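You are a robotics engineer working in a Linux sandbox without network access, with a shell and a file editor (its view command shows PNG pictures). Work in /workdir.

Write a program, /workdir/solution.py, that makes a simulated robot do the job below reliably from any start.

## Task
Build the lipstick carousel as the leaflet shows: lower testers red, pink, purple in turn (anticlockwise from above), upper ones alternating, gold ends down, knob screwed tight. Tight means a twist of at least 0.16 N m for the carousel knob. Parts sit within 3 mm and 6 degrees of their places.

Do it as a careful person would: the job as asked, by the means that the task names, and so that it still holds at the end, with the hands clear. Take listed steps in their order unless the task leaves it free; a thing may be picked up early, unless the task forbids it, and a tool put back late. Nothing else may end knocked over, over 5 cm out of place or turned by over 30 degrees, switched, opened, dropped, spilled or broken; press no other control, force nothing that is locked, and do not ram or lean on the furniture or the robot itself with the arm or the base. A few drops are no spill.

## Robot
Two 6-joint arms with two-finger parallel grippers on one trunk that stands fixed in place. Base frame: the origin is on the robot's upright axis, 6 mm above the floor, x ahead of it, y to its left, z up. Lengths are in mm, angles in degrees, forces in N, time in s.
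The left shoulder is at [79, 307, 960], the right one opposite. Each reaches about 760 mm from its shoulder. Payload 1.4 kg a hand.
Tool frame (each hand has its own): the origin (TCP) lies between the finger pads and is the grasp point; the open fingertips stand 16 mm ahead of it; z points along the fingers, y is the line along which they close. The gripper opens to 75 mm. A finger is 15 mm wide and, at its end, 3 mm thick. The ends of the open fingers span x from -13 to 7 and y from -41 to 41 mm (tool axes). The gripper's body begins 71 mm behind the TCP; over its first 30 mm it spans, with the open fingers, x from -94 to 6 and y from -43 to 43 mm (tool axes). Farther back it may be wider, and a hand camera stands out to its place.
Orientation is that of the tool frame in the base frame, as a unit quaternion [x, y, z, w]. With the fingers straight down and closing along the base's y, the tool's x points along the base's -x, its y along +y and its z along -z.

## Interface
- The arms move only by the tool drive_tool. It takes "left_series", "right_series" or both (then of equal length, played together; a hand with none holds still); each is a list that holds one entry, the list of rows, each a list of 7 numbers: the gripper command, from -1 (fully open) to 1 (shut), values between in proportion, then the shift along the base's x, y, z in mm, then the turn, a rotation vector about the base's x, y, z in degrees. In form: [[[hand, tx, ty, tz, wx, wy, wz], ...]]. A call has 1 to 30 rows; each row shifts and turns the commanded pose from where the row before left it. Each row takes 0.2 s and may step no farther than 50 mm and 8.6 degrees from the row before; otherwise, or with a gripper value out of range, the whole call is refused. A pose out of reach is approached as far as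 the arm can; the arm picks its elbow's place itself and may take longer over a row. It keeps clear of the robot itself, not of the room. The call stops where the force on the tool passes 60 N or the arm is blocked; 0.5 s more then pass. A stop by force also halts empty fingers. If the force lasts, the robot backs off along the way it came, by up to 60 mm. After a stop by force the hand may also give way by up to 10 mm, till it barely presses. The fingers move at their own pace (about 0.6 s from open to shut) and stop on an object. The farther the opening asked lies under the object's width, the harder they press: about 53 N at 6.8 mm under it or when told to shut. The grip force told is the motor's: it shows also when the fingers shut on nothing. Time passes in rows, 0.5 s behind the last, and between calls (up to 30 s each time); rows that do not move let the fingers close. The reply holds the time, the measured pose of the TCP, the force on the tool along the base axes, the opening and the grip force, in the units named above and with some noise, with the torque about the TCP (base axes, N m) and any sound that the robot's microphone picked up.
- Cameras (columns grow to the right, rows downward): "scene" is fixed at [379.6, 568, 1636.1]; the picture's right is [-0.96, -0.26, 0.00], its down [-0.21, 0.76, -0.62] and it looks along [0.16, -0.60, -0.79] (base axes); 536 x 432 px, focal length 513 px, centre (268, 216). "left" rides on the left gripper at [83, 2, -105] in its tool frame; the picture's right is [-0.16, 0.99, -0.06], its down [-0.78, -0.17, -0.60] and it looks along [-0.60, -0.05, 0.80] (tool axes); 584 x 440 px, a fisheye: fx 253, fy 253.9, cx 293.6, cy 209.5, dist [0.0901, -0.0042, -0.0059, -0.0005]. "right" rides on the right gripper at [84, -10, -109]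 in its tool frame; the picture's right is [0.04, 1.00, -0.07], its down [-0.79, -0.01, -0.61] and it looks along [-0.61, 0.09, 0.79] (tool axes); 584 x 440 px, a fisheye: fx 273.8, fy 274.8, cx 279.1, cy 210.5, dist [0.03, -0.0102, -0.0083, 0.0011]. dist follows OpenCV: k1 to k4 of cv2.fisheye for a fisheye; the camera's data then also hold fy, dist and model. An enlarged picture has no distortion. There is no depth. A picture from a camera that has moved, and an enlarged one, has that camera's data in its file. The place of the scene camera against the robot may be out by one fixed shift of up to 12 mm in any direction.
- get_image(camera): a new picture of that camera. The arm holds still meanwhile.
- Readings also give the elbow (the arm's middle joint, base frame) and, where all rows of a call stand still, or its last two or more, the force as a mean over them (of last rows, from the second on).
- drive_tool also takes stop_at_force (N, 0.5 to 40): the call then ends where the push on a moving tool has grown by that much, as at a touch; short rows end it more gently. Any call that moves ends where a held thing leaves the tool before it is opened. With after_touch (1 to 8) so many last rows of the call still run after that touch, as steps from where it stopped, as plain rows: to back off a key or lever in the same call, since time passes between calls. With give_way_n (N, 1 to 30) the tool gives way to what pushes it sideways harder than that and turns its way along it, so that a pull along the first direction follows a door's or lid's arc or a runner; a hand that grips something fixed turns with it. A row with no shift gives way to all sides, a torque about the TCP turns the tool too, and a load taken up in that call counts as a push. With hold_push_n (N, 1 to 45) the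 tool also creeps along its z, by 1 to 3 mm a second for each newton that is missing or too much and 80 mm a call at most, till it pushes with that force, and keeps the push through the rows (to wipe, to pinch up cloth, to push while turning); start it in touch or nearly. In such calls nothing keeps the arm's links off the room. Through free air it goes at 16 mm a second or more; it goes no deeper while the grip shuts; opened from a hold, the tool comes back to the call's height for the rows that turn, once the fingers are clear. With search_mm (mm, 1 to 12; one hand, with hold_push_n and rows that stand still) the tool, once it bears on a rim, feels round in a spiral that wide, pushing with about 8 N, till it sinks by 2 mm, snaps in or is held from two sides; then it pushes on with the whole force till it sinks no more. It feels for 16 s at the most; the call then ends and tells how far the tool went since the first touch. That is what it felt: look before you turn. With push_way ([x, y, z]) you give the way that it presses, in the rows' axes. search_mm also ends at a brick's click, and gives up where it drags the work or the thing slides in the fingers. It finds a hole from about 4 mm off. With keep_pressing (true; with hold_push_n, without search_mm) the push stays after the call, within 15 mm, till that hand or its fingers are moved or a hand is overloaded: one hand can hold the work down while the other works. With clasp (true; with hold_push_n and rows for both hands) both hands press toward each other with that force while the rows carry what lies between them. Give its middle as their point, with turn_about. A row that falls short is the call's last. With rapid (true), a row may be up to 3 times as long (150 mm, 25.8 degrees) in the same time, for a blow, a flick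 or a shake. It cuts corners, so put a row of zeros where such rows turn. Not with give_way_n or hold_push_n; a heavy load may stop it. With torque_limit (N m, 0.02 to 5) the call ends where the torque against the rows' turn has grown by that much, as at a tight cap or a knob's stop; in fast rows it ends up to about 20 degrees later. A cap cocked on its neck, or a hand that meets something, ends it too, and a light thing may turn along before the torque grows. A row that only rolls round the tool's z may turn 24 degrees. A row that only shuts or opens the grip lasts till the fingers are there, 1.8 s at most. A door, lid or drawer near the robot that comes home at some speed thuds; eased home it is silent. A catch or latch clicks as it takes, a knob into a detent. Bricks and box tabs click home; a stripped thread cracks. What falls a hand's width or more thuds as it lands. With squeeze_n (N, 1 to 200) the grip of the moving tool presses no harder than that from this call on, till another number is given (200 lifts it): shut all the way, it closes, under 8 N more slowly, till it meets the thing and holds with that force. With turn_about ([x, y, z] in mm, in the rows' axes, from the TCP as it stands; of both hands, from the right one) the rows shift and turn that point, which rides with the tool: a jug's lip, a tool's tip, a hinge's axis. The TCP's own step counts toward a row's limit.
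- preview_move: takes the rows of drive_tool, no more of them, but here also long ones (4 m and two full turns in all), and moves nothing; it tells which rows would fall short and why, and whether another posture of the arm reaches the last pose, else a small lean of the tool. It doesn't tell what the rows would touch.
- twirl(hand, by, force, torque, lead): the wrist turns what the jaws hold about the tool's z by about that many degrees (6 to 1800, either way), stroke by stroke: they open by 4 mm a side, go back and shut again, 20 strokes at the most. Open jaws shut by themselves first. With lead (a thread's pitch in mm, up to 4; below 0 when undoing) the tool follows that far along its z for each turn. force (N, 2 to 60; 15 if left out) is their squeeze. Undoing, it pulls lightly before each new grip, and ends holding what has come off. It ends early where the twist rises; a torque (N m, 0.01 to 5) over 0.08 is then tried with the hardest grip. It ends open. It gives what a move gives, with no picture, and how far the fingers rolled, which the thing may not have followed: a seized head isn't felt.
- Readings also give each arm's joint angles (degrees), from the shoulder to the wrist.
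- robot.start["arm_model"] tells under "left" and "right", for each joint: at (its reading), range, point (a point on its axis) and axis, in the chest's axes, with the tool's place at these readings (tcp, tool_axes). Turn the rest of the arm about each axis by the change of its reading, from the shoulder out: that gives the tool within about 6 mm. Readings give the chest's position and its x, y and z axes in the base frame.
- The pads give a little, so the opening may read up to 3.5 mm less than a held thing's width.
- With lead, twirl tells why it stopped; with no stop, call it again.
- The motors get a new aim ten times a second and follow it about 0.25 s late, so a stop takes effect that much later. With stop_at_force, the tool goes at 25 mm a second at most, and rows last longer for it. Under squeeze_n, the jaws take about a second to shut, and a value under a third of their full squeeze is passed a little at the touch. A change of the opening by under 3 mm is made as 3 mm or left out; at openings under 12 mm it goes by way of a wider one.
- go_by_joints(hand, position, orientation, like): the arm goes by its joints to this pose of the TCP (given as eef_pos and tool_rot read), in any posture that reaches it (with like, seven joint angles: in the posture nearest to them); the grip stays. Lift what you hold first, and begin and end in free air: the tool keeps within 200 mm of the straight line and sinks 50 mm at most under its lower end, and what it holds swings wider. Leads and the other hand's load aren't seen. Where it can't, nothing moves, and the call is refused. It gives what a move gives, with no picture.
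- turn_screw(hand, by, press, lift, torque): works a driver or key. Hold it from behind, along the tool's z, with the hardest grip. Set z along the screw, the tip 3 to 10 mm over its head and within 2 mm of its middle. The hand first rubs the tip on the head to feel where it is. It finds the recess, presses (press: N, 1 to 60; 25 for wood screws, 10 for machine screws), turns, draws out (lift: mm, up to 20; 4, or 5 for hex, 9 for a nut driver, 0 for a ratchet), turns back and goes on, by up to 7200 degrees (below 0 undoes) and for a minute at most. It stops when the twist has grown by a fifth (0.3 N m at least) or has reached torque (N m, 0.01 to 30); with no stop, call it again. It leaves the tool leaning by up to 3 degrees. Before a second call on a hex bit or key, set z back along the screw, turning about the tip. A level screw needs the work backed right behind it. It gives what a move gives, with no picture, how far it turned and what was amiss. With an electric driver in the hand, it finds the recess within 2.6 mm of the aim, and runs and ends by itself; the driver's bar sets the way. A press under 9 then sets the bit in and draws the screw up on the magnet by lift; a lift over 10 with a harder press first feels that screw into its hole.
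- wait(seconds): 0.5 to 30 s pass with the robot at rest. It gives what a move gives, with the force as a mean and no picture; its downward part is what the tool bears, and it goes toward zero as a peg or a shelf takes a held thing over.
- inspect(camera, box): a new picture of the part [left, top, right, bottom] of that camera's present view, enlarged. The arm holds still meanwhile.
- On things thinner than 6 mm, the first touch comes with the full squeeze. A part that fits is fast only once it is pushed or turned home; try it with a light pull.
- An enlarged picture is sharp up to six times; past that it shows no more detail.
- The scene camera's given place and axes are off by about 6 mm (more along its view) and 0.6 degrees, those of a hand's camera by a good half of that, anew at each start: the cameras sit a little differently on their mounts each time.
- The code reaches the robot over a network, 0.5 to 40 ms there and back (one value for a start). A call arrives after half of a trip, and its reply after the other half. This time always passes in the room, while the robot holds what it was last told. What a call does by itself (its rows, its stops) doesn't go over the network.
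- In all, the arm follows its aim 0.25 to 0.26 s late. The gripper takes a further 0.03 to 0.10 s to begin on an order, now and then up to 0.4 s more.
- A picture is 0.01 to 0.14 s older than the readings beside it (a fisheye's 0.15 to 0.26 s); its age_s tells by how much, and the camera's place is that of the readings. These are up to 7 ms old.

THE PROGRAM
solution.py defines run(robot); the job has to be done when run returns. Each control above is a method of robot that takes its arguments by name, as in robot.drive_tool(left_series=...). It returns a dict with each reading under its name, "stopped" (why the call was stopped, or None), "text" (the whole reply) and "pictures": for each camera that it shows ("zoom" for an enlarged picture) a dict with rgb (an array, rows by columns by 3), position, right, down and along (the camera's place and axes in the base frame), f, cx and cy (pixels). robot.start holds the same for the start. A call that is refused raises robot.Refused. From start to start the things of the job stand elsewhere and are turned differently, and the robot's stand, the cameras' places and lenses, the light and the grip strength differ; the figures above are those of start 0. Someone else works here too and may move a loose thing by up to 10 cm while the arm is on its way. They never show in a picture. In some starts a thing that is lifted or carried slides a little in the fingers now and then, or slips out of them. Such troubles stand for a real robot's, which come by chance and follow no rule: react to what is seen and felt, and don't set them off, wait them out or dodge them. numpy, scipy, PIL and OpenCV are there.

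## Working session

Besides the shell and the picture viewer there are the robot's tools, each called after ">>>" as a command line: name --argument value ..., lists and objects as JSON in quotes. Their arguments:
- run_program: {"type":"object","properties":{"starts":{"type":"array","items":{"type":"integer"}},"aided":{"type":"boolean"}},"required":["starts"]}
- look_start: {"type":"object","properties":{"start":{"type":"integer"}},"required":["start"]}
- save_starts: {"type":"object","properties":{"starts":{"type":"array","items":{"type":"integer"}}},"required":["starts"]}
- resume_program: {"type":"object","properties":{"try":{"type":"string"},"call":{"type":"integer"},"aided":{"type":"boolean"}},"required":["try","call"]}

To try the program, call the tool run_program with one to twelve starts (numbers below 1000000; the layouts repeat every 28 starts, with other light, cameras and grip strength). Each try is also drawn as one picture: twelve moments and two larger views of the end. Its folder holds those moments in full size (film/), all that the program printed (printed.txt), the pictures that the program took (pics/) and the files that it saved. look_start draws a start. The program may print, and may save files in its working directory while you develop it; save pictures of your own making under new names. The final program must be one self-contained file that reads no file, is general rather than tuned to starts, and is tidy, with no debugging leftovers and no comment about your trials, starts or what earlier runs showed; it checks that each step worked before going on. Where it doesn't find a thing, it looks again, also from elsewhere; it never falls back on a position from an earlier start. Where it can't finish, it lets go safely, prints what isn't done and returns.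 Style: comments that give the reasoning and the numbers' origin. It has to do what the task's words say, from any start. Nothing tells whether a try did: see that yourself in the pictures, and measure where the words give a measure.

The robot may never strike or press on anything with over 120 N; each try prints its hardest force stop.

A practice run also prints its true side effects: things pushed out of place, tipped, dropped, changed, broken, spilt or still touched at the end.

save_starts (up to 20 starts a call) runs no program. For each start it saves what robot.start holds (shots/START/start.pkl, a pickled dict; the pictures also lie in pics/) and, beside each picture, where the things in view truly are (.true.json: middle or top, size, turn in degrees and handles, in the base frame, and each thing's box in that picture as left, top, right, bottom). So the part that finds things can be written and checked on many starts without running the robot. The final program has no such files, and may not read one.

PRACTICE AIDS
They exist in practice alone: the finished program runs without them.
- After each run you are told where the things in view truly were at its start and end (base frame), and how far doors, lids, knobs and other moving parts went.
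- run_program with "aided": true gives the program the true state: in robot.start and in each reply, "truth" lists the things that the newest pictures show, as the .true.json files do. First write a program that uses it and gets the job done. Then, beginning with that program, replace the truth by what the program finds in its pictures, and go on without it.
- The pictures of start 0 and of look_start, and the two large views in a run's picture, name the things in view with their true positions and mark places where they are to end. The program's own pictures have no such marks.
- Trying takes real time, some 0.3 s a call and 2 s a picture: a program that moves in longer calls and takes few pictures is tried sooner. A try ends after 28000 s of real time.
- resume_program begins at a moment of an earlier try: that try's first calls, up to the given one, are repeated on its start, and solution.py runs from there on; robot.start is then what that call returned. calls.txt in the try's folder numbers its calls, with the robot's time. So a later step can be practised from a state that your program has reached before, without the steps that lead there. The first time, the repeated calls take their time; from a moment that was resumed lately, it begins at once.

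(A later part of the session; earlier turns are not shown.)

>>> run_program --starts '[124,125,126,128,129,130,131,132]' --aided true

```text
start 124: the program ran to its end; ended at 1549 s after 1111 calls; force stops 0; side effects: none; picture: runs/042_start124/film.png
truly, at the start (base frame, mm): carousel foot middle [515.0, -53.0, 845.0], turned -111.0 degrees; thrust ring middle [652.0, 44.0, 735.0], turned -104.0 degrees; thrust ring middle [701.0, 306.0, 735.0], turned -123.0 degrees; large carousel plate middle [497.0, 118.0, 749.0], turned -116.0 degrees; spacer tube middle [581.0, 286.0, 757.0], turned -93.0 degrees; small carousel plate middle [657.0, 157.0, 749.0], turned -96.0 degrees; sign drum middle [639.0, -219.0, 755.0], turned -119.0 degrees; red lipstick tester middle [458.0, -301.0, 772.0], turned -45.0 degrees; pink lipstick tester middle [514.0, -267.0, 772.0], turned 71.0 degrees; purple lipstick tester middle [484.0, -170.0, 772.0], turned -35.0 degrees; red lipstick tester middle [531.0, -180.0, 772.0], turned -57.0 degrees; pink lipstick tester middle [475.0, -214.0, 772.0], turned -97.0 degrees; purple lipstick tester middle [497.0, -354.0, 772.0], turned -38.0 degrees; orange lipstick tester middle [523.0, -223.0, 772.0], turned 65.0 degrees; brown lipstick tester middle [466.0, -257.0, 772.0], turned 29.0 degrees; orange lipstick tester middle [449.0, -345.0, 772.0], turned 29.0 degrees
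truly, at the end (base frame, mm): carousel foot middle [515.0, -53.0, 845.0], turned -111.0 degrees; large carousel plate middle [516.0, -53.0, 778.0], turned 106.0 degrees; spacer tube middle [516.0, -53.0, 823.0], turned -118.0 degrees; small carousel plate middle [515.0, -53.0, 878.0], turned 109.0 degrees; sign drum middle [515.0, -53.0, 922.0], turned -98.0 degrees; red lipstick tester middle [501.0, 0.0, 800.0], turned -144.0 degrees; pink lipstick tester middle [462.0, -39.0, 800.0], turned 92.0 degrees; purple lipstick tester middle [478.0, -92.0, 800.0], turned -26.0 degrees; red lipstick tester middle [530.0, -106.0, 800.0], turned 42.0 degrees; purple lipstick tester middle [555.0, -14.0, 800.0], turned -156.0 degrees; orange lipstick tester middle [476.0, -34.0, 901.0], turned 89.0 degrees; brown lipstick tester middle [536.0, -13.0, 901.0], turned -82.0 degrees; orange lipstick tester middle [555.0, -73.0, 901.0], turned -147.0 degrees; brown lipstick tester middle [495.0, -93.0, 901.0], turned 72.0 degrees; carousel knob middle [515.0, -53.0, 967.0], turned 47.0 degrees; mailer left inner wall middle [422.0, -634.0, 732.0], turned to -0.0 degrees (shut 90.0, open 0.0)
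truly, parts that move: mailer left inner wall turns from 90 (shut) to 0 (open) degrees: -0 at the start, -0 to -0 on the way, -0 at the end
Trouble: the fingers could not be brought round the ring.
Trouble: the held thing left the tool.
Trouble: the held thing left the tool.
Trouble: the held thing left the tool.
Trouble: the held thing left the tool.
Trouble: the held thing left the tool.
Trouble: the held thing left the tool.
Trouble: the right arm stopped: stopped in row 8 (right hand): the held thing left the tool; the commanded pose is now the measured one.
DONE but for tightening
real 1876 cpu 236 MB 376

start 125: the program ran to its end; ended at 1614 s after 1162 calls; force stops 0; side effects: none; picture: runs/042_start125/film.png
truly, at the start (base frame, mm): carousel foot middle [499.0, -53.0, 844.0], turned -96.0 degrees; thrust ring middle [682.0, 42.0, 746.0], turned -75.0 degrees; thrust ring middle [668.0, 305.0, 746.0], turned -70.0 degrees; large carousel plate middle [661.0, 169.0, 759.0], turned -65.0 degrees; spacer tube middle [477.0, 298.0, 766.0], turned -119.0 degrees; small carousel plate middle [488.0, 159.0, 759.0], turned -104.0 degrees; sign drum middle [699.0, -87.0, 764.0], turned -127.0 degrees; red lipstick tester middle [464.0, -323.0, 779.0], turned 45.0 degrees; pink lipstick tester middle [515.0, -293.0, 779.0], turned 123.0 degrees; purple lipstick tester middle [489.0, -207.0, 779.0], turned -36.0 degrees; red lipstick tester middle [532.0, -216.0, 779.0], turned -79.0 degrees; pink lipstick tester middle [481.0, -246.0, 779.0], turned 169.0 degrees; purple lipstick tester middle [498.0, -371.0, 779.0], turned 89.0 degrees; orange lipstick tester middle [523.0, -255.0, 779.0], turned -146.0 degrees; brown lipstick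 tester middle [472.0, -284.0, 779.0], turned -149.0 degrees; orange lipstick tester middle [455.0, -361.0, 779.0], turned 44.0 degrees
truly, at the end (base frame, mm): carousel foot middle [501.0, -57.0, 844.0], turned -94.0 degrees; large carousel plate middle [502.0, -57.0, 784.0], turned -141.0 degrees; spacer tube middle [501.0, -56.0, 825.0], turned -155.0 degrees; small carousel plate middle [502.0, -57.0, 874.0], turned 158.0 degrees; sign drum middle [501.0, -56.0, 912.0], turned -93.0 degrees; red lipstick tester middle [457.0, -39.0, 804.0], turned 1.0 degrees; pink lipstick tester middle [464.0, -87.0, 804.0], turned 152.0 degrees; purple lipstick tester middle [495.0, -8.0, 804.0], turned -125.0 degrees; purple lipstick tester middle [509.0, -105.0, 804.0], turned -170.0 degrees; orange lipstick tester middle [465.0, -72.0, 893.0], turned -123.0 degrees; brown lipstick tester middle [487.0, -20.0, 893.0], turned 169.0 degrees; orange lipstick tester middle [538.0, -42.0, 893.0], turned -62.0 degrees; brown lipstick tester middle [517.0, -93.0, 893.0], turned 122.0 degrees; carousel knob middle [501.0, -57.0, 953.0], turned -106.0 degrees; hair dye box middle [96.0, 509.0, 999.0], turned -4.0 degrees; mailer left inner wall middle [276.0, -683.0, 743.0], turned to -0.0 degrees (shut 90.0, open 0.0)
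truly, parts that move: mailer left inner wall turns from 90 (shut) to 0 (open) degrees: -0 at the start, -0 to -0 on the way, -0 at the end
Trouble: the held thing left the tool.
Trouble: the held thing left the tool.
Trouble: the right arm stopped: stopped in row 7 (right hand): the held thing left the tool; the commanded pose is now the measured one.
Trouble: the pink tester is not seen where it should be.
Trouble: the held thing left the tool.
Trouble: the held thing left the tool.
Trouble: the held thing left the tool.
Trouble: the held thing left the tool.
DONE but for tightening
real 1976 cpu 231 MB 382

start 126: the program ran to its end; ended at 1805 s after 1222 calls; force stops 0; side effects: lc ring1 was dropped, not set down; picture: runs/042_start126/film.png
truly, at the start (base frame, mm): carousel foot middle [504.0, 6.0, 845.0], turned -103.0 degrees; thrust ring middle [655.0, -26.0, 745.0], turned -130.0 degrees; thrust ring middle [568.0, 392.0, 745.0], turned -101.0 degrees; large carousel plate middle [624.0, 235.0, 758.0], turned -92.0 degrees; spacer tube middle [642.0, 353.0, 765.0], turned -101.0 degrees; small carousel plate middle [452.0, 234.0, 758.0], turned -83.0 degrees; sign drum middle [652.0, -80.0, 763.0], turned -123.0 degrees; red lipstick tester middle [461.0, -285.0, 778.0], turned 178.0 degrees; pink lipstick tester middle [498.0, -238.0, 778.0], turned -112.0 degrees; purple lipstick tester middle [442.0, -166.0, 778.0], turned -118.0 degrees; red lipstick tester middle [485.0, -159.0, 778.0], turned 10.0 degrees; pink lipstick tester middle [448.0, -205.0, 778.0], turned -128.0 degrees; purple lipstick tester middle [511.0, -317.0, 778.0], turned -74.0 degrees; orange lipstick tester middle [491.0, -198.0, 778.0],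 turned -133.0 degrees; brown lipstick tester middle [454.0, -245.0, 778.0], turned -141.0 degrees; orange lipstick tester middle [467.0, -324.0, 778.0], turned 64.0 degrees
truly, at the end (base frame, mm): carousel foot middle [504.0, 6.0, 845.0], turned -103.0 degrees; thrust ring middle [606.0, 293.0, 756.0], turned -158.0 degrees; large carousel plate middle [504.0, 5.0, 784.0], turned 106.0 degrees; spacer tube middle [505.0, 6.0, 825.0], turned -140.0 degrees; small carousel plate middle [452.0, 234.0, 758.0], turned -83.0 degrees; sign drum middle [652.0, -80.0, 763.0], turned -123.0 degrees; red lipstick tester middle [491.0, 53.0, 804.0], turned 74.0 degrees; pink lipstick tester middle [456.0, 17.0, 804.0], turned -80.0 degrees; purple lipstick tester middle [470.0, -31.0, 804.0], turned 64.0 degrees; red lipstick tester middle [518.0, -43.0, 804.0], turned 93.0 degrees; pink lipstick tester middle [552.0, -7.0, 804.0], turned 52.0 degrees; purple lipstick tester middle [539.0, 41.0, 804.0], turned 166.0 degrees; orange lipstick tester middle [490.0, -199.0, 778.0], turned -133.0 degrees; brown lipstick tester middle [453.0, -246.0, 778.0], turned -141.0 degrees; orange lipstick tester middle [467.0, -325.0, 778.0], turned 64.0 degrees; brown lipstick tester middle [503.0, -278.0, 778.0], turned 23.0 degrees
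Trouble: the held thing left the tool.
Trouble: the left arm stopped: stopped in row 14 (left hand): the held thing left the tool; the commanded pose is now the measured one.
Trouble: the held thing left the tool.
Trouble: the held thing left the tool.
Trouble: the fingers could not be brought round the purple tester.
Trouble: the fingers could not be brought round the purple tester.
Trouble: the held thing left the tool.
Trouble: the ring is not seen where it should be.
Trouble: the ring is not seen where it should be.
Trouble: the ring is not seen where it should be.
Trouble: the ring is not seen where it should be.
Trouble: the ring is not seen where it should be.
Trouble: the ring is not seen where it should be.
Trouble: the ring is not seen where it should be.
Not finished, for the ring is not seen where it should be. Still to do: small plate, drum, orange tester, brown tester, orange tester, brown tester, knob, ring, tightening the knob.
real 1840 cpu 246 MB 397

start 128: the program ran to its end; ended at 2084 s after 1544 calls; force stops 0; side effects: none; picture: runs/042_start128/film.png
truly, at the start (base frame, mm): carousel foot middle [581.0, -19.0, 844.0], turned -68.0 degrees; thrust ring middle [608.0, 96.0, 736.0], turned -64.0 degrees; thrust ring middle [661.0, 366.0, 736.0], turned -115.0 degrees; large carousel plate middle [629.0, 215.0, 750.0], turned -84.0 degrees; spacer tube middle [506.0, 350.0, 757.0], turned -87.0 degrees; small carousel plate middle [478.0, 154.0, 750.0], turned -102.0 degrees; sign drum middle [747.0, -30.0, 755.0], turned -143.0 degrees; red lipstick tester middle [504.0, -295.0, 772.0], turned -28.0 degrees; pink lipstick tester middle [550.0, -250.0, 772.0], turned -152.0 degrees; purple lipstick tester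 middle [500.0, -165.0, 772.0], turned -130.0 degrees; red lipstick tester middle [547.0, -163.0, 772.0], turned 26.0 degrees; pink lipstick tester middle [501.0, -208.0, 772.0], turned -89.0 degrees; purple lipstick tester middle [552.0, -337.0, 772.0], turned -45.0 degrees; orange lipstick tester middle [549.0, -207.0, 772.0], turned -134.0 degrees; brown lipstick tester middle [502.0, -251.0, 772.0], turned -48.0 degrees; orange lipstick tester middle [505.0, -338.0, 772.0], turned 110.0 degrees
truly, at the end (base frame, mm): carousel foot middle [581.0, -19.0, 844.0], turned -68.0 degrees; thrust ring middle [661.0, 366.0, 736.0], turned -115.0 degrees; large carousel plate middle [581.0, -20.0, 778.0], turned 45.0 degrees; spacer tube middle [506.0, 350.0, 757.0], turned -87.0 degrees; small carousel plate middle [478.0, 154.0, 750.0], turned -102.0 degrees; sign drum middle [477.0, 39.0, 755.0], turned -151.0 degrees; red lipstick tester middle [619.0, 18.0, 800.0], turned 155.0 degrees; pink lipstick tester middle [549.0, -250.0, 772.0], turned -152.0 degrees; purple lipstick tester middle [633.0, -34.0, 799.0], turned 11.0 degrees; red lipstick tester middle [543.0, -58.0, 800.0], turned 37.0 degrees; pink lipstick tester middle [595.0, -72.0, 799.0], turned -3.0 degrees; purple lipstick tester middle [664.0, -262.0, 741.0], turned -131.0 degrees; orange lipstick tester middle [548.0, -207.0, 772.0], turned -134.0 degrees; brown lipstick tester middle [502.0, -252.0, 772.0], turned -48.0 degrees; orange lipstick tester middle [504.0, -339.0, 772.0], turned 111.0 degrees; brown lipstick tester middle [551.0, -294.0, 772.0], turned -31.0 degrees
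Trouble: the drum is not seen where it should be.
Trouble: the held thing left the tool.
Trouble: the held thing left the tool.
Trouble: the held thing left the tool.
Trouble: no good grip on the purple tester was found.
Trouble: no good grip on the purple tester was found.
Trouble: the fingers could not be brought round the purple tester.
Trouble: the fingers could not be brought round the purple tester.
Trouble: the fingers could not be brought round the purple tester.
Trouble: no good grip on the purple tester was found.
Trouble: no good grip on the purple tester was found.
Not finished, for no good grip on the purple tester was found. Still to do: small plate, drum, pink tester, purple tester, orange tester, brown tester, orange tester, brown tester, spacer, knob, ring, tightening the knob.
real 2164 cpu 326 MB 389

start 129: the program ran to its end; ended at 1650 s after 1091 calls; force stops 0; side effects: none; picture: runs/042_start129/film.png
truly, at the start (base frame, mm): carousel foot middle [571.0, -5.0, 866.0], turned -103.0 degrees; thrust ring middle [733.0, 48.0, 755.0], turned -97.0 degrees; thrust ring middle [623.0, 345.0, 755.0], turned -58.0 degrees; large carousel plate middle [482.0, 172.0, 769.0], turned -70.0 degrees; spacer tube middle [572.0, 303.0, 776.0], turned -102.0 degrees; small carousel plate middle [636.0, 212.0, 769.0], turned -78.0 degrees; sign drum middle [617.0, -189.0, 774.0], turned -73.0 degrees; red lipstick tester middle [428.0, -289.0, 791.0], turned -69.0 degrees; pink lipstick tester middle [485.0, -256.0, 791.0], turned 57.0 degrees; purple lipstick tester middle [456.0, -158.0, 791.0], turned -104.0 degrees; red lipstick tester middle [503.0, -168.0, 791.0], turned -142.0 degrees; pink lipstick tester middle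 [446.0, -202.0, 791.0], turned -6.0 degrees; purple lipstick tester middle [466.0, -343.0, 791.0], turned -96.0 degrees; orange lipstick tester middle [494.0, -212.0, 791.0], turned -114.0 degrees; brown lipstick tester middle [437.0, -246.0, 791.0], turned 72.0 degrees; orange lipstick tester middle [419.0, -333.0, 791.0], turned -34.0 degrees
truly, at the end (base frame, mm): carousel foot middle [571.0, -5.0, 866.0], turned -103.0 degrees; thrust ring middle [763.0, 119.0, 765.0], turned -83.0 degrees; large carousel plate middle [571.0, -6.0, 798.0], turned -132.0 degrees; spacer tube middle [570.0, -6.0, 843.0], turned -133.0 degrees; small carousel plate middle [632.0, 213.0, 769.0], turned -78.0 degrees; sign drum middle [617.0, -189.0, 774.0], turned -73.0 degrees; red lipstick tester middle [518.0, 6.0, 820.0], turned -95.0 degrees; pink lipstick tester middle [535.0, -47.0, 820.0], turned 79.0 degrees; purple lipstick tester middle [588.0, -58.0, 820.0], turned -37.0 degrees; red lipstick tester middle [625.0, -18.0, 820.0], turned 25.0 degrees; pink lipstick tester middle [609.0, 35.0, 820.0], turned -116.0 degrees; purple lipstick tester middle [555.0, 47.0, 820.0], turned -99.0 degrees; orange lipstick tester middle [493.0, -212.0, 791.0], turned -114.0 degrees; brown lipstick tester middle [436.0, -246.0, 791.0], turned 71.0 degrees; orange lipstick tester middle [417.0, -333.0, 791.0], turned -34.0 degrees; brown lipstick tester middle [475.0, -300.0, 791.0], turned -65.0 degrees
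Trouble: the held thing left the tool.
Trouble: the held thing left the tool.
Trouble: the held thing left the tool.
Trouble: the right arm stopped: stopped in row 7 (right hand): the held thing left the tool; the commanded pose is now the measured one.
Trouble: the held thing left the tool.
Trouble: the ring is not seen where it should be.
Trouble: the ring is not seen where it should be.
Trouble: the ring is not seen where it should be.
Trouble: the ring is not seen where it should be.
Trouble: the ring is not seen where it should be.
Trouble: the ring is not seen where it should be.
Trouble: the ring is not seen where it should be.
Not finished, for the ring is not seen where it should be. Still to do: small plate, drum, orange tester, brown tester, orange tester, brown tester, knob, ring, tightening the knob.
real 1683 cpu 228 MB 396

start 130: the program ran to its end; ended at 1417 s after 1005 calls; force stops 0; side effects: none; picture: runs/042_start130/film.png
truly, at the start (base frame, mm): carousel foot middle [497.0, -17.0, 850.0], turned -85.0 degrees; thrust ring middle [651.0, 33.0, 737.0], turned -58.0 degrees; thrust ring middle [628.0, 378.0, 737.0], turned -116.0 degrees; large carousel plate middle [445.0, 240.0, 752.0], turned -70.0 degrees; spacer tube middle [543.0, 338.0, 759.0], turned -112.0 degrees; small carousel plate middle [604.0, 250.0, 752.0], turned -74.0 degrees; sign drum middle [667.0, -93.0, 757.0], turned -92.0 degrees; red lipstick tester middle [480.0, -292.0, 774.0], turned -138.0 degrees; pink lipstick tester middle [525.0, -241.0, 774.0], turned -133.0 degrees; purple lipstick tester middle [466.0, -157.0, 774.0], turned 46.0 degrees; red lipstick tester middle [515.0, -151.0, 774.0], turned -43.0 degrees; pink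 lipstick tester middle [471.0, -202.0, 774.0], turned -44.0 degrees; purple lipstick tester middle [535.0, -332.0, 774.0], turned -119.0 degrees; orange lipstick tester middle [520.0, -196.0, 774.0], turned -161.0 degrees; brown lipstick tester middle [476.0, -247.0, 774.0], turned 90.0 degrees; orange lipstick tester middle [485.0, -337.0, 774.0], turned -172.0 degrees
truly, at the end (base frame, mm): carousel foot middle [497.0, -17.0, 850.0], turned -85.0 degrees; large carousel plate middle [498.0, -17.0, 781.0], turned 148.0 degrees; spacer tube middle [497.0, -17.0, 827.0], turned -152.0 degrees; small carousel plate middle [498.0, -17.0, 883.0], turned 117.0 degrees; sign drum middle [498.0, -16.0, 928.0], turned -78.0 degrees; red lipstick tester middle [451.0, 14.0, 803.0], turned 136.0 degrees; pink lipstick tester middle [449.0, -42.0, 803.0], turned -123.0 degrees; purple lipstick tester middle [495.0, -72.0, 803.0], turned 128.0 degrees; red lipstick tester middle [545.0, -47.0, 803.0], turned 122.0 degrees; pink lipstick tester middle [548.0, 9.0, 803.0], turned 137.0 degrees; purple lipstick tester middle [501.0, 40.0, 803.0], turned 159.0 degrees; orange lipstick tester middle [455.0, -3.0, 906.0], turned -137.0 degrees; brown lipstick tester middle [513.0, 26.0, 906.0], turned -31.0 degrees; orange lipstick tester middle [541.0, -32.0, 906.0], turned 15.0 degrees; brown lipstick tester middle [483.0, -60.0, 906.0], turned -116.0 degrees; carousel knob middle [497.0, -17.0, 973.0], turned -99.0 degrees
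Trouble: the held thing left the tool.
Trouble: the held thing left the tool.
Trouble: the held thing left the tool.
Trouble: the held thing left the tool.
Trouble: the held thing left the tool.
Trouble: the held thing left the tool.
DONE but for tightening
real 1709 cpu 193 MB 373

start 131: the program ran to its end; ended at 1592 s after 1139 calls; force stops 0; side effects: none; picture: runs/042_start131/film.png
truly, at the start (base frame, mm): carousel foot middle [556.0, 32.0, 842.0], turned -99.0 degrees; thrust ring middle [667.0, 78.0, 746.0], turned -58.0 degrees; thrust ring middle [582.0, 356.0, 746.0], turned -98.0 degrees; large carousel plate middle [607.0, 211.0, 758.0], turned -88.0 degrees; spacer tube middle [473.0, 357.0, 765.0], turned -106.0 degrees; small carousel plate middle [469.0, 198.0, 758.0], turned -101.0 degrees; sign drum middle [718.0, -41.0, 763.0], turned -72.0 degrees; red lipstick tester middle [496.0, -292.0, 778.0], turned -39.0 degrees; pink lipstick tester middle [523.0, -241.0, 778.0], turned 49.0 degrees; purple lipstick tester middle [456.0, -182.0, 778.0], turned 0.0 degrees; red lipstick tester middle [497.0, -168.0, 778.0], turned 123.0 degrees; pink lipstick tester middle [469.0, -219.0, 778.0], turned -170.0 degrees; purple lipstick tester middle [549.0, -315.0, 778.0], turned -134.0 degrees; orange lipstick tester middle [510.0, -204.0, 778.0], turned -146.0 degrees; brown lipstick tester middle [483.0, -255.0, 778.0], turned 72.0 degrees; orange lipstick tester middle [509.0, -329.0, 778.0], turned 140.0 degrees
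truly, at the end (base frame, mm): carousel foot middle [556.0, 32.0, 842.0], turned -98.0 degrees; large carousel plate middle [556.0, 32.0, 783.0], turned -135.0 degrees; small carousel plate middle [556.0, 31.0, 871.0], turned 135.0 degrees; sign drum middle [557.0, 31.0, 909.0], turned -59.0 degrees; red lipstick tester middle [521.0, -1.0, 803.0], turned -12.0 degrees; pink lipstick tester middle [568.0, -14.0, 803.0], turned 96.0 degrees; purple lipstick tester middle [509.0, 45.0, 803.0], turned -12.0 degrees; pink lipstick tester middle [544.0, 79.0, 803.0], turned 144.0 degrees; orange lipstick tester middle [518.0, 31.0, 891.0], turned -122.0 degrees; brown lipstick tester middle [557.0, 70.0, 891.0], turned -9.0 degrees; orange lipstick tester middle [595.0, 31.0, 891.0], turned -7.0 degrees; brown lipstick tester middle [556.0, -8.0, 891.0], turned -32.0 degrees; carousel knob middle [556.0, 32.0, 950.0], turned -102.0 degrees; bronzer box middle [529.0, -475.0, 778.0], turned -20.0 degrees; mailer left front ear middle [506.0, -668.0, 743.0], turned to -0.0 degrees (shut 90.0, open 0.0); lipstick holder middle [496.0, -252.0, 751.0], turned -69.0 degrees
truly, parts that move: mailer left front ear turns from 90 (shut) to 0 (open) degrees: -0 at the start, -0 to -0 on the way, -0 at the end
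Trouble: the held thing left the tool.
Trouble: the held thing left the tool.
Trouble: the held thing left the tool.
Trouble: the held thing left the tool.
Trouble: the ring sticks on the post.
Trouble: the held thing left the tool.
Trouble: the held thing left the tool.
Trouble: the fingers could not be brought round the brown tester.
DONE but for tightening
real 1972 cpu 220 MB 383

start 132: the program ran to its end; ended at 1306 s after 908 calls; force stops 0; side effects: lc ring0 was dropped, not set down; picture: runs/042_start132/film.png
truly, at the start (base frame, mm): carousel foot middle [538.0, 54.0, 837.0], turned -71.0 degrees; thrust ring middle [684.0, 56.0, 738.0], turned -89.0 degrees; thrust ring middle [603.0, 381.0, 738.0], turned -84.0 degrees; large carousel plate middle [487.0, 234.0, 751.0], turned -74.0 degrees; spacer tube middle [439.0, 381.0, 757.0], turned -97.0 degrees; small carousel plate middle [643.0, 276.0, 751.0], turned -86.0 degrees; sign drum middle [718.0, -53.0, 755.0], turned -94.0 degrees; red lipstick tester middle [514.0, -260.0, 771.0], turned -1.0 degrees; pink lipstick tester middle [538.0, -206.0, 771.0], turned 35.0 degrees; purple lipstick tester middle [465.0, -150.0, 771.0], turned 67.0 degrees; red lipstick tester middle [506.0, -132.0, 771.0], turned -43.0 degrees; pink lipstick tester middle [482.0, -187.0, 771.0], turned 53.0 degrees; purple lipstick tester middle [570.0, -279.0, 771.0], turned -67.0 degrees; orange lipstick tester middle [522.0, -169.0, 771.0], turned 108.0 degrees; brown lipstick tester middle [498.0, -223.0, 771.0], turned 151.0 degrees; orange lipstick tester middle [530.0, -297.0, 771.0], turned -116.0 degrees
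truly, at the end (base frame, mm): carousel foot middle [538.0, 54.0, 837.0], turned -71.0 degrees; thrust ring middle [648.0, 38.0, 738.0], turned -94.0 degrees; large carousel plate middle [538.0, 54.0, 776.0], turned 139.0 degrees; spacer tube middle [539.0, 54.0, 817.0], turned -136.0 degrees; small carousel plate middle [643.0, 276.0, 751.0], turned -86.0 degrees; sign drum middle [718.0, -53.0, 755.0], turned -94.0 degrees; red lipstick tester middle [502.0, 87.0, 796.0], turned -98.0 degrees; pink lipstick tester middle [491.0, 37.0, 796.0], turned 70.0 degrees; purple lipstick tester middle [528.0, 5.0, 796.0], turned 103.0 degrees; red lipstick tester middle [576.0, 21.0, 796.0], turned 104.0 degrees; pink lipstick tester middle [586.0, 69.0, 796.0], turned -141.0 degrees; purple lipstick tester middle [549.0, 102.0, 796.0], turned 172.0 degrees; orange lipstick tester middle [521.0, -169.0, 771.0], turned 108.0 degrees; brown lipstick tester middle [497.0, -224.0, 771.0], turned 151.0 degrees; orange lipstick tester middle [530.0, -297.0, 771.0], turned -116.0 degrees; brown lipstick tester middle [554.0, -243.0, 771.0], turned 89.0 degrees
Trouble: the held thing left the tool.
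Trouble: the held thing left the tool.
Trouble: the right arm stopped: stopped in row 6 (right hand): the held thing left the tool; the commanded pose is now the measured one.
Trouble: the held thing left the tool.
Trouble: the held thing left the tool.
Trouble: the ring is out of reach.
Trouble: the ring is out of reach.
Trouble: the ring is out of reach.
Trouble: the ring is out of reach.
Trouble: the ring is out of reach.
Trouble: the ring is out of reach.
Trouble: the ring is out of reach.
Not finished, for the ring is out of reach. Still to do: small plate, drum, orange tester, brown tester, orange tester, brown tester, knob, ring, tightening the knob.
real 1394 cpu 204 MB 381
```

```bash
cd /workdir; n=$(grep -n "DROP purple" runs/042_start128/log.txt | tail -1 | cut -d: -f1); tail -n +$n runs/042_start128/log.txt | grep "DROP\|TROUBLE\|again\|waist\|set down\|plan \|drag\|grip miss\|TRUTH purple" | cut -c1-170 | head -60
```

```text
444: DROP purple tester 8 [566.52 -247.53 835.59]
444: TROUBLE the held thing left the tool
492:      TRUTH purple tester (595.00 -339.00 743.00) tilt 94 yaw 69.00 est-true [-1.25 1.64 -2.99] lean 93.39
492: again purple tester ([593.75 -337.36 740.01] [0.69 -0.72 -0.06] None)
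496: plan purple tester [568.88 -311.69 742.13] -20.00 None None
496: plan purple tester [568.88 -311.69 742.13] -20.00 None None
496: waist purple tester [593.75 -337.36 740.01] [0.69 -0.72 -0.06] 1.87 right <[ 605.9 -353.4  750.3] h-45.9 t20.0> False
499:      TRUTH purple tester (595.00 -339.00 743.00) tilt 94 yaw 69.00 est-true [-0.80 -0.36 -1.39] lean 93.67
501:      TRUTH purple tester (595.00 -339.00 743.00) tilt 94 yaw 69.00 est-true [-2.34 0.92 -0.37] lean 94.36
501:  grip miss [-0.50 0.14 0.58]
505: set down purple tester <[ 650.1 -207.2  761.9] h52.9 t33.2> 3
510:      TRUTH purple tester (641.00 -220.00 741.00) tilt 90 yaw -39.00 est-true [-0.70 -0.47 -0.04] lean 89.69
510: plan purple tester [617.47 -248.05 740.77] -20.00 None None
510: plan purple tester [617.47 -248.05 740.77] -20.00 None None
510: waist purple tester [640.30 -220.47 740.96] [0.64 0.77 0.01] 5.55 right <[ 636.  -225.7  751.5] h50.4 t35.0> False
513:      TRUTH purple tester (641.00 -220.00 741.00) tilt 90 yaw -39.00 est-true [-2.02 -2.65 0.22] lean 90.29
515:      TRUTH purple tester (641.00 -220.00 741.00) tilt 90 yaw -39.00 est-true [-1.89 -1.55 -0.75] lean 90.06
515:  grip miss [2.50 -1.37 -1.01]
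517:      TRUTH purple tester (641.00 -220.00 741.00) tilt 90 yaw -39.00 est-true [-2.07 -1.28 -1.13] lean 90.11
517:  grip miss [-0.67 -0.29 -0.77]
521: set down purple tester <[ 655.  -255.1  751.6] h-41.2 t35.8> 3
526:      TRUTH purple tester (665.00 -260.00 741.00) tilt 90 yaw -131.00 est-true [-3.15 1.76 -0.22] lean 90.45
526: plan purple tester [635.01 -234.54 741.07] -20.00 None None
526: plan purple tester [635.01 -234.54 741.07] -20.00 None None
526: waist purple tester [661.85 -258.24 740.78] [0.75 -0.66 -0.01] 5.55 right <[ 656.8 -253.8  751.3] h-41.4 t35.0> False
529:      TRUTH purple tester (665.00 -260.00 741.00) tilt 90 yaw -131.00 est-true [-3.77 1.75 -0.14] lean 90.65
531:      TRUTH purple tester (665.00 -260.00 741.00) tilt 90 yaw -131.00 est-true [-4.17 1.76 -3.25] lean 90.82
531:  grip miss [0.15 0.54 -5.69]
533:      TRUTH purple tester (665.00 -260.00 741.00) tilt 90 yaw -131.00 est-true [-1.18 -0.14 -3.91] lean 90.26
533:  grip miss [3.25 0.67 3.13]
535:      TRUTH purple tester (665.00 -260.00 741.00) tilt 90 yaw -131.00 est-true [-2.16 1.13 -1.45] lean 90.48
535:  grip miss [-3.39 -1.24 -5.28]
537:      TRUTH purple tester (665.00 -260.00 741.00) tilt 90 yaw -131.00 est-true [-3.63 1.92 -3.15] lean 90.59
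537:  grip miss [-0.63 1.11 2.16]
541: set down purple tester <[ 654.9 -255.2  749.8] h-41.2 t35.9> 3
546:      TRUTH purple tester (660.00 -263.00 741.00) tilt 90 yaw 49.00 est-true [-2.63 1.62 -0.06] lean 90.54
546: plan purple tester [630.45 -237.78 741.27] -20.00 None None
546: plan purple tester [630.45 -237.78 741.27] -20.00 None None
546: waist purple tester [657.37 -261.38 740.94] [0.75 -0.66 -0.01] 5.55 right <[ 652.3 -256.9  751.5] h-41.2 t35.0> False
549:      TRUTH purple tester (660.00 -263.00 741.00) tilt 90 yaw 49.00 est-true [-2.70 0.92 0.07] lean 90.59
551:      TRUTH purple tester (660.00 -263.00 741.00) tilt 90 yaw 49.00 est-true [-3.03 1.35 -3.03] lean 90.73
551:  grip miss [-0.39 1.22 -5.51]
553:      TRUTH purple tester (660.00 -263.00 741.00) tilt 90 yaw 49.00 est-true [-2.76 1.29 -3.47] lean 90.65
553:  grip miss [0.90 2.16 3.56]
555:      TRUTH purple tester (660.00 -263.00 741.00) tilt 90 yaw 49.00 est-true [-2.53 1.14 -2.94] lean 90.57
555:  grip miss [0.75 0.10 2.94]
557:      TRUTH purple tester (660.00 -263.00 741.00) tilt 90 yaw 49.00 est-true [-2.54 1.23 -2.84] lean 90.52
557:  grip miss [0.31 0.65 0.15]
561: set down purple tester <[ 654.6 -255.   753.7] h-41.2 t35.2> 3
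566:      TRUTH purple tester (662.00 -261.00 741.00) tilt 90 yaw 49.00 est-true [-3.23 2.12 -0.38] lean 90.69
566: plan purple tester [631.83 -235.30 741.05] -20.00 None None
566: plan purple tester [631.83 -235.30 741.05] -20.00 None None
566: waist purple tester [658.77 -258.88 740.62] [0.75 -0.66 -0.01] 5.55 right <[ 653.7 -254.4  751.1] h-41.2 t35.0> False
569:      TRUTH purple tester (662.00 -261.00 741.00) tilt 90 yaw 49.00 est-true [-2.68 1.88 0.03] lean 90.62
571:      TRUTH purple tester (662.00 -261.00 741.00) tilt 90 yaw 49.00 est-true [-3.05 1.67 -3.00] lean 90.76
571:  grip miss [1.65 1.11 -4.55]
573:      TRUTH purple tester (662.00 -261.00 741.00) tilt 90 yaw 49.00 est-true [-2.15 1.26 -3.46] lean 90.39
573:  grip miss [0.55 -0.55 0.07]
577: set down purple tester <[ 654.2 -254.6  749.1] h-41.2 t36.0> 3
582:      TRUTH purple tester (665.00 -261.00 741.00) tilt 90 yaw 49.00 est-true [-3.19 2.46 0.46] lean 90.64
```

```bash
cd /workdir; for r in 124 126 131; do echo == $r; grep -B60 "could not be brought" runs/042_start$r/log.txt | grep "grip miss\|move\|waist\|plan\|TROUBLE" | cut -c1-150 | head -24; done
```

```text
== 124
44: plan ring [699.02 305.70 731.28] 6.00 left <[693.7 305.7 748.8] h0.5 t45.0>
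44: plan ring [649.71 44.92 731.29] 6.00 left <[644.8  47.  748.8] h-23.4 t45.0>
44: plan ring [699.02 305.70 731.28] 3.87 left <[691.8 305.6 747.9] h0.5 t52.0>
44: plan ring [649.71 44.92 731.29] 3.87 left <[645.6  50.9 747.9] h-55.4 t52.0>
45:   move right 18 <[ 430.8 -235.7  966.4] h65.1 t41.7> miss [0.34 -0.30 0.39 -0.48 -0.13 0.64] F [0.40 -0.60 0.50] op 75.00
47:   move left 20 <[656.3 305.3 776.2] h0.2 t52.0> miss [-0.03 0.08 -0.01 -0.07 0.05 0.41] F [-1.00 0.40 0.80] op 49.00
48: plan ring [716.50 315.03 735.56] 3.95 left <[709.9 314.9 752.4] h1.3 t50.0>
48: plan ring [649.71 44.92 731.29] 3.87 left <[645.6  50.9 747.9] h-55.4 t52.0>
50:   move left 3 <[674.5 314.  781.6] h1.3 t50.1> miss [-0.01 0.22 -0.46 0.31 0.01 -0.02] F [-2.50 0.70 0.90] op 49.00
52:   move left 6 <[719.7 315.8 753.2] h1.3 t49.9> miss [-0.05 0.29 -0.39 0.01 -0.02 -0.02] F [-1.10 -0.10 0.30] op 49.00
53:  grip miss [13.51 -0.00 -5.51]
54:   move left 5 <[732.2 315.7 747.2] h1.2 t53.8> miss [-0.04 -0.35 0.71 -0.72 0.10 -0.00] F [-0.80 0.00 0.00] op 49.00
55:  grip miss [8.03 -0.26 -1.36]
56:   move left 3 <[740.  315.8 747.7] h1.2 t56.4> miss [-0.12 0.11 0.20 -0.35 -0.09 -0.00] F [-2.00 0.60 2.40] op 49.00
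57:  grip miss [0.31 -0.29 -2.61]
58:   move left 1 <[741.7 315.7 749.3] h1.2 t57.0> miss [-0.03 0.33 0.08 -0.07 -0.09 -0.10] F [-0.50 -0.20 0.20] op 49.00
59:  grip miss [-1.98 0.05 -4.14]
60:   move left 2 <[741.5 316.1 748.3] h1.3 t56.7> miss [-0.05 0.06 0.41 -0.16 -0.09 0.00] F [-1.50 -1.00 0.80] op 49.00
61:  grip miss [-1.30 -0.04 -3.54]
62:   move left 2 <[741.8 316.1 747.5] h1.3 t56.5> miss [-0.00 -0.01 0.59 -0.42 -0.01 -0.00] F [0.00 0.00 3.10] op 49.00
63:  grip miss [-1.41 0.01 -2.74]
64:   move left 2 <[741.8 316.1 747.4] h1.3 t56.5> miss [0.01 0.17 -0.01 0.26 0.00 0.00] F [-0.30 0.70 3.30] op 49.00
65:  grip miss [-1.49 0.02 -2.73]
66:   move left 2 <[741.8 316.1 747.6] h1.3 t56.5> miss [0.07 0.17 0.00 0.30 0.02 -0.00] F [-0.40 -0.60 2.50] op 49.00
== 126
574:   move left 13 <[419.7 187.  976.1] h-65.0 t42.0> miss [0.02 -0.12 -0.02 0.18 -0.00 -0.01] F [0.60 0.20 0.30] op 74.70
575:   move right 19 <[ 418.7 -174.9  976.1] h65.0 t41.9> miss [-0.21 0.10 -0.25 0.27 -0.23 -0.08] F [0.40 -0.20 0.70] op 75.00
577: plan purple tester [565.61 -128.58 748.65] 0.22 right <[ 590.2 -184.6  759.3] h-61.8 t-21.4>
579:   move right 22 <[ 583.6 -207.6  796.5] h-61.6 t-21.2> miss [-0.02 -0.63 1.17 -0.79 -0.25 0.26] F [-0.60 0.60 0.90] op 27.00
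581:   move right 5 <[ 589.8 -185.7  762.7] h-61.9 t-21.3> miss [0.18 0.61 -0.28 -0.27 -0.02 0.06] F [-1.90 0.20 1.10] op 27.00
582:  grip miss [-1.87 0.62 -4.33]
583:   move right 2 <[ 589.6 -183.5  762.1] h-62.0 t-22.2> miss [0.29 0.53 -0.33 0.02 0.22 0.10] F [-4.60 -0.40 4.40] op 27.00
584:  grip miss [-1.95 0.26 -4.49]
585:   move right 2 <[ 590.2 -183.4  762.8] h-62.6 t-23.2> miss [0.25 0.59 -0.18 -0.07 0.34 -0.10] F [0.50 -1.00 2.20] op 27.00
586:  grip miss [-2.36 0.25 -5.79]
587:   move right 3 <[ 590.7 -183.2  762.4] h-63.1 t-24.3> miss [0.24 0.58 0.04 -0.37 0.12 -0.00] F [-1.00 -0.80 2.70] op 27.00
588:  grip miss [-2.37 -0.36 -6.31]
589:   move right 3 <[ 590.8 -183.3  762.1] h-63.9 t-26.0> miss [0.39 0.34 0.30 -0.45 0.79 -0.00] F [-2.80 -1.80 3.10] op 27.00
590:  grip miss [-2.44 -0.29 -5.91]
591:   move right 3 <[ 591.8 -183.4  762.5] h-64.5 t-27.2> miss [0.30 0.48 0.29 -0.36 0.40 -0.00] F [-1.80 -1.80 3.80] op 27.00
592:  grip miss [-2.49 -1.03 -6.23]
593:   move right 3 <[ 591.8 -183.6  762.1] h-65.1 t-28.5> miss [0.27 0.38 0.41 -0.48 0.33 0.00] F [-2.60 -2.60 4.20] op 27.00
594:  grip miss [-2.74 -0.97 -6.69]
595:   move right 3 <[ 592.1 -183.7  762.1] h-65.9 t-30.0> miss [0.32 0.46 0.38 -0.48 0.47 -0.00] F [-1.50 -1.60 3.20] op 27.00
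596:  grip miss [-2.57 -1.54 -6.91]
597:   move right 3 <[ 592.3 -184.   761.9] h-66.5 t-31.4> miss [0.28 0.45 0.40 -0.35 0.45 0.00] F [-1.10 -1.80 4.40] op 27.00
597: TROUBLE the fingers could not be brought round the purple tester
673:  grip miss [0.01 0.01 -1.54]
675:   move right 6 <[ 582.  -205.4  798.5] h90.6 t19.6> miss [0.03 -0.11 0.57 -0.31 0.02 0.01] F [-0.20 -0.30 -0.20] op 16.80
== 131
911:  grip miss [0.43 0.14 0.26]
913:   move right 6 <[ 603.  -220.2  792.4] h25.0 t35.8> miss [-0.07 0.26 -0.61 0.41 -0.11 -0.00] F [4.20 0.10 -0.50] op 16.90
916:   move right 25 <[443.8 -39.5 789.9] h-49.1 t41.8> miss [0.08 0.07 0.06 0.11 0.11 0.04] F [-0.10 0.60 -0.70] op 16.70
917:   move right 6 <[442.8 -40.  763. ] h-49.1 t42.0> miss [-0.01 -0.38 0.40 -0.33 -0.07 -0.11] F [-1.10 -1.00 -0.10] op 16.70
919:   move right 4 <[425.2 -17.1 795.7] h-49.0 t42.4> miss [0.02 -0.26 0.67 -0.44 -0.27 0.15] F [0.30 -0.50 -0.20] op 30.80
920: plan brown tester [442.36 -31.60 749.58] 2.60 right <[480.4 -78.2 759.4] h-49.4 t-25.4>
922:   move right 17 <[487.9 -97.5 800.6] h-49.5 t-25.0> miss [-0.04 0.40 -0.39 -0.06 -0.53 -0.22] F [-1.40 -0.20 -0.40] op 26.80
924:   move right 5 <[481.6 -80.6 761.4] h-49.3 t-25.1> miss [0.32 0.56 -0.34 -0.38 -0.29 0.44] F [-0.10 -1.60 3.10] op 26.80
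925:  grip miss [-2.77 3.32 -3.35]
926:   move right 2 <[483.5 -76.8 761.4] h-49.3 t-26.2> miss [0.24 0.29 0.37 -0.43 -0.16 0.30] F [0.20 -0.30 0.70] op 26.80
927:  grip miss [-1.92 -0.64 -3.84]
928:   move right 2 <[483.3 -76.4 761.7] h-49.8 t-27.2> miss [0.22 0.32 0.20 -0.38 0.37 -0.00] F [-1.80 0.00 0.90] op 26.80
929:  grip miss [-2.16 -0.74 -4.51]
930:   move right 2 <[483.5 -76.2 761.6] h-50.1 t-27.9> miss [0.12 0.24 0.68 -0.76 -0.11 0.01] F [-1.30 -1.40 1.90] op 26.80
931:  grip miss [-2.35 -0.88 -4.70]
932:   move right 2 <[483.7 -76.4 761.7] h-50.5 t-28.7> miss [0.26 0.69 -0.19 -0.01 0.05 -0.00] F [1.80 -1.30 3.20] op 26.80
933:  grip miss [-2.51 -0.94 -4.98]
934:   move right 2 <[483.7 -76.7 761.4] h-51.1 t-29.8> miss [0.31 0.43 0.19 -0.35 0.27 0.00] F [-1.50 -2.40 2.70] op 26.80
935:  grip miss [-2.81 -0.89 -4.42]
936:   move right 2 <[484.5 -76.8 761.5] h-51.8 t-31.3> miss [0.35 -0.18 1.36 -1.22 0.31 0.09] F [1.90 -2.50 4.30] op 26.80
937:  grip miss [-2.75 -1.45 -4.41]
938:   move right 2 <[484.5 -77.2 761.2] h-52.4 t-32.5> miss [0.34 0.41 0.08 -0.06 0.33 0.01] F [0.40 -2.60 3.60] op 26.80
939:  grip miss [-3.11 -1.66 -5.49]
940:   move right 3 <[484.6 -77.3 761.2] h-53.3 t-34.2> miss [0.41 0.40 0.27 -0.25 0.62 0.11] F [1.50 -2.30 4.50] op 26.80
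```

```bash
cd /workdir; ls; wc -l src/*; cat dev/build.sh; cat dev/ed.py; cat dev/resume.sh
```

```text
dev
final_v1.py
pics
runs
shots
solution.py
src
src_old2
src_old3
src_old4
src_old5
src_old6
src_old7
start0
   140 src/00_head.py
   128 src/10_kin.py
   306 src/20_shapes.py
   428 src/30_vision.py
   212 src/40_arm.py
    86 src/50_calib.py
   314 src/60_bench.py
   127 src/70_plan.py
   505 src/80_build.py
   170 src/85_knob.py
   228 src/90_main.py
  2644 total
#!/bin/bash
# usage: build.sh [extra files...]  -> dev solution with recorder ; build.sh final
cd /workdir
if [ "$1" = final ]; then cat src/[0-9]*.py | grep -v '#D$' > solution.py; else cat src/[0-9]*.py dev/hooks.py "$@" dev/rec.py > solution.py; fi
python -c "import ast;ast.parse(open('solution.py').read())" && wc -l solution.py
import glob
def sub(name,*pairs):
    p=glob.glob('/workdir/src/%s*.py'%name)[0] if not name.startswith('/') else name
    s=open(p).read()
    for a,b in zip(pairs[::2],pairs[1::2]):
        assert s.count(a)>=1,('missing',a)
        s=s.replace(a,b)
    open(p,'w').write(s)
def cut(name,a,b,new):
    p=glob.glob('/workdir/src/%s*.py'%name)[0];s=open(p).read();i=s.index(a);j=s.index(b,i+1) if b else len(s)
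    open(p,'w').write(s[:i]+new+s[j:])
#!/bin/bash
# resume.sh RUNDIR CALL [extra]: embeds that checkpoint
cd /workdir
python - "$@" <<'P'
import sys,base64,zlib
b=base64.b64encode(zlib.compress(open(f'runs/{sys.argv[1]}/ck_{sys.argv[2]}.pkl','rb').read())).decode()
open('/tmp/res.py','w').write(f'''
def run(robot):
    import base64,zlib,io
    robot.n={sys.argv[2]}
    b=_U(io.BytesIO(zlib.decompress(base64.b64decode("{b}")))).load()
    globals().get('experiment',Builder.build)(b)
''')
P
shift; shift; dev/build.sh /tmp/res.py "$@"
```

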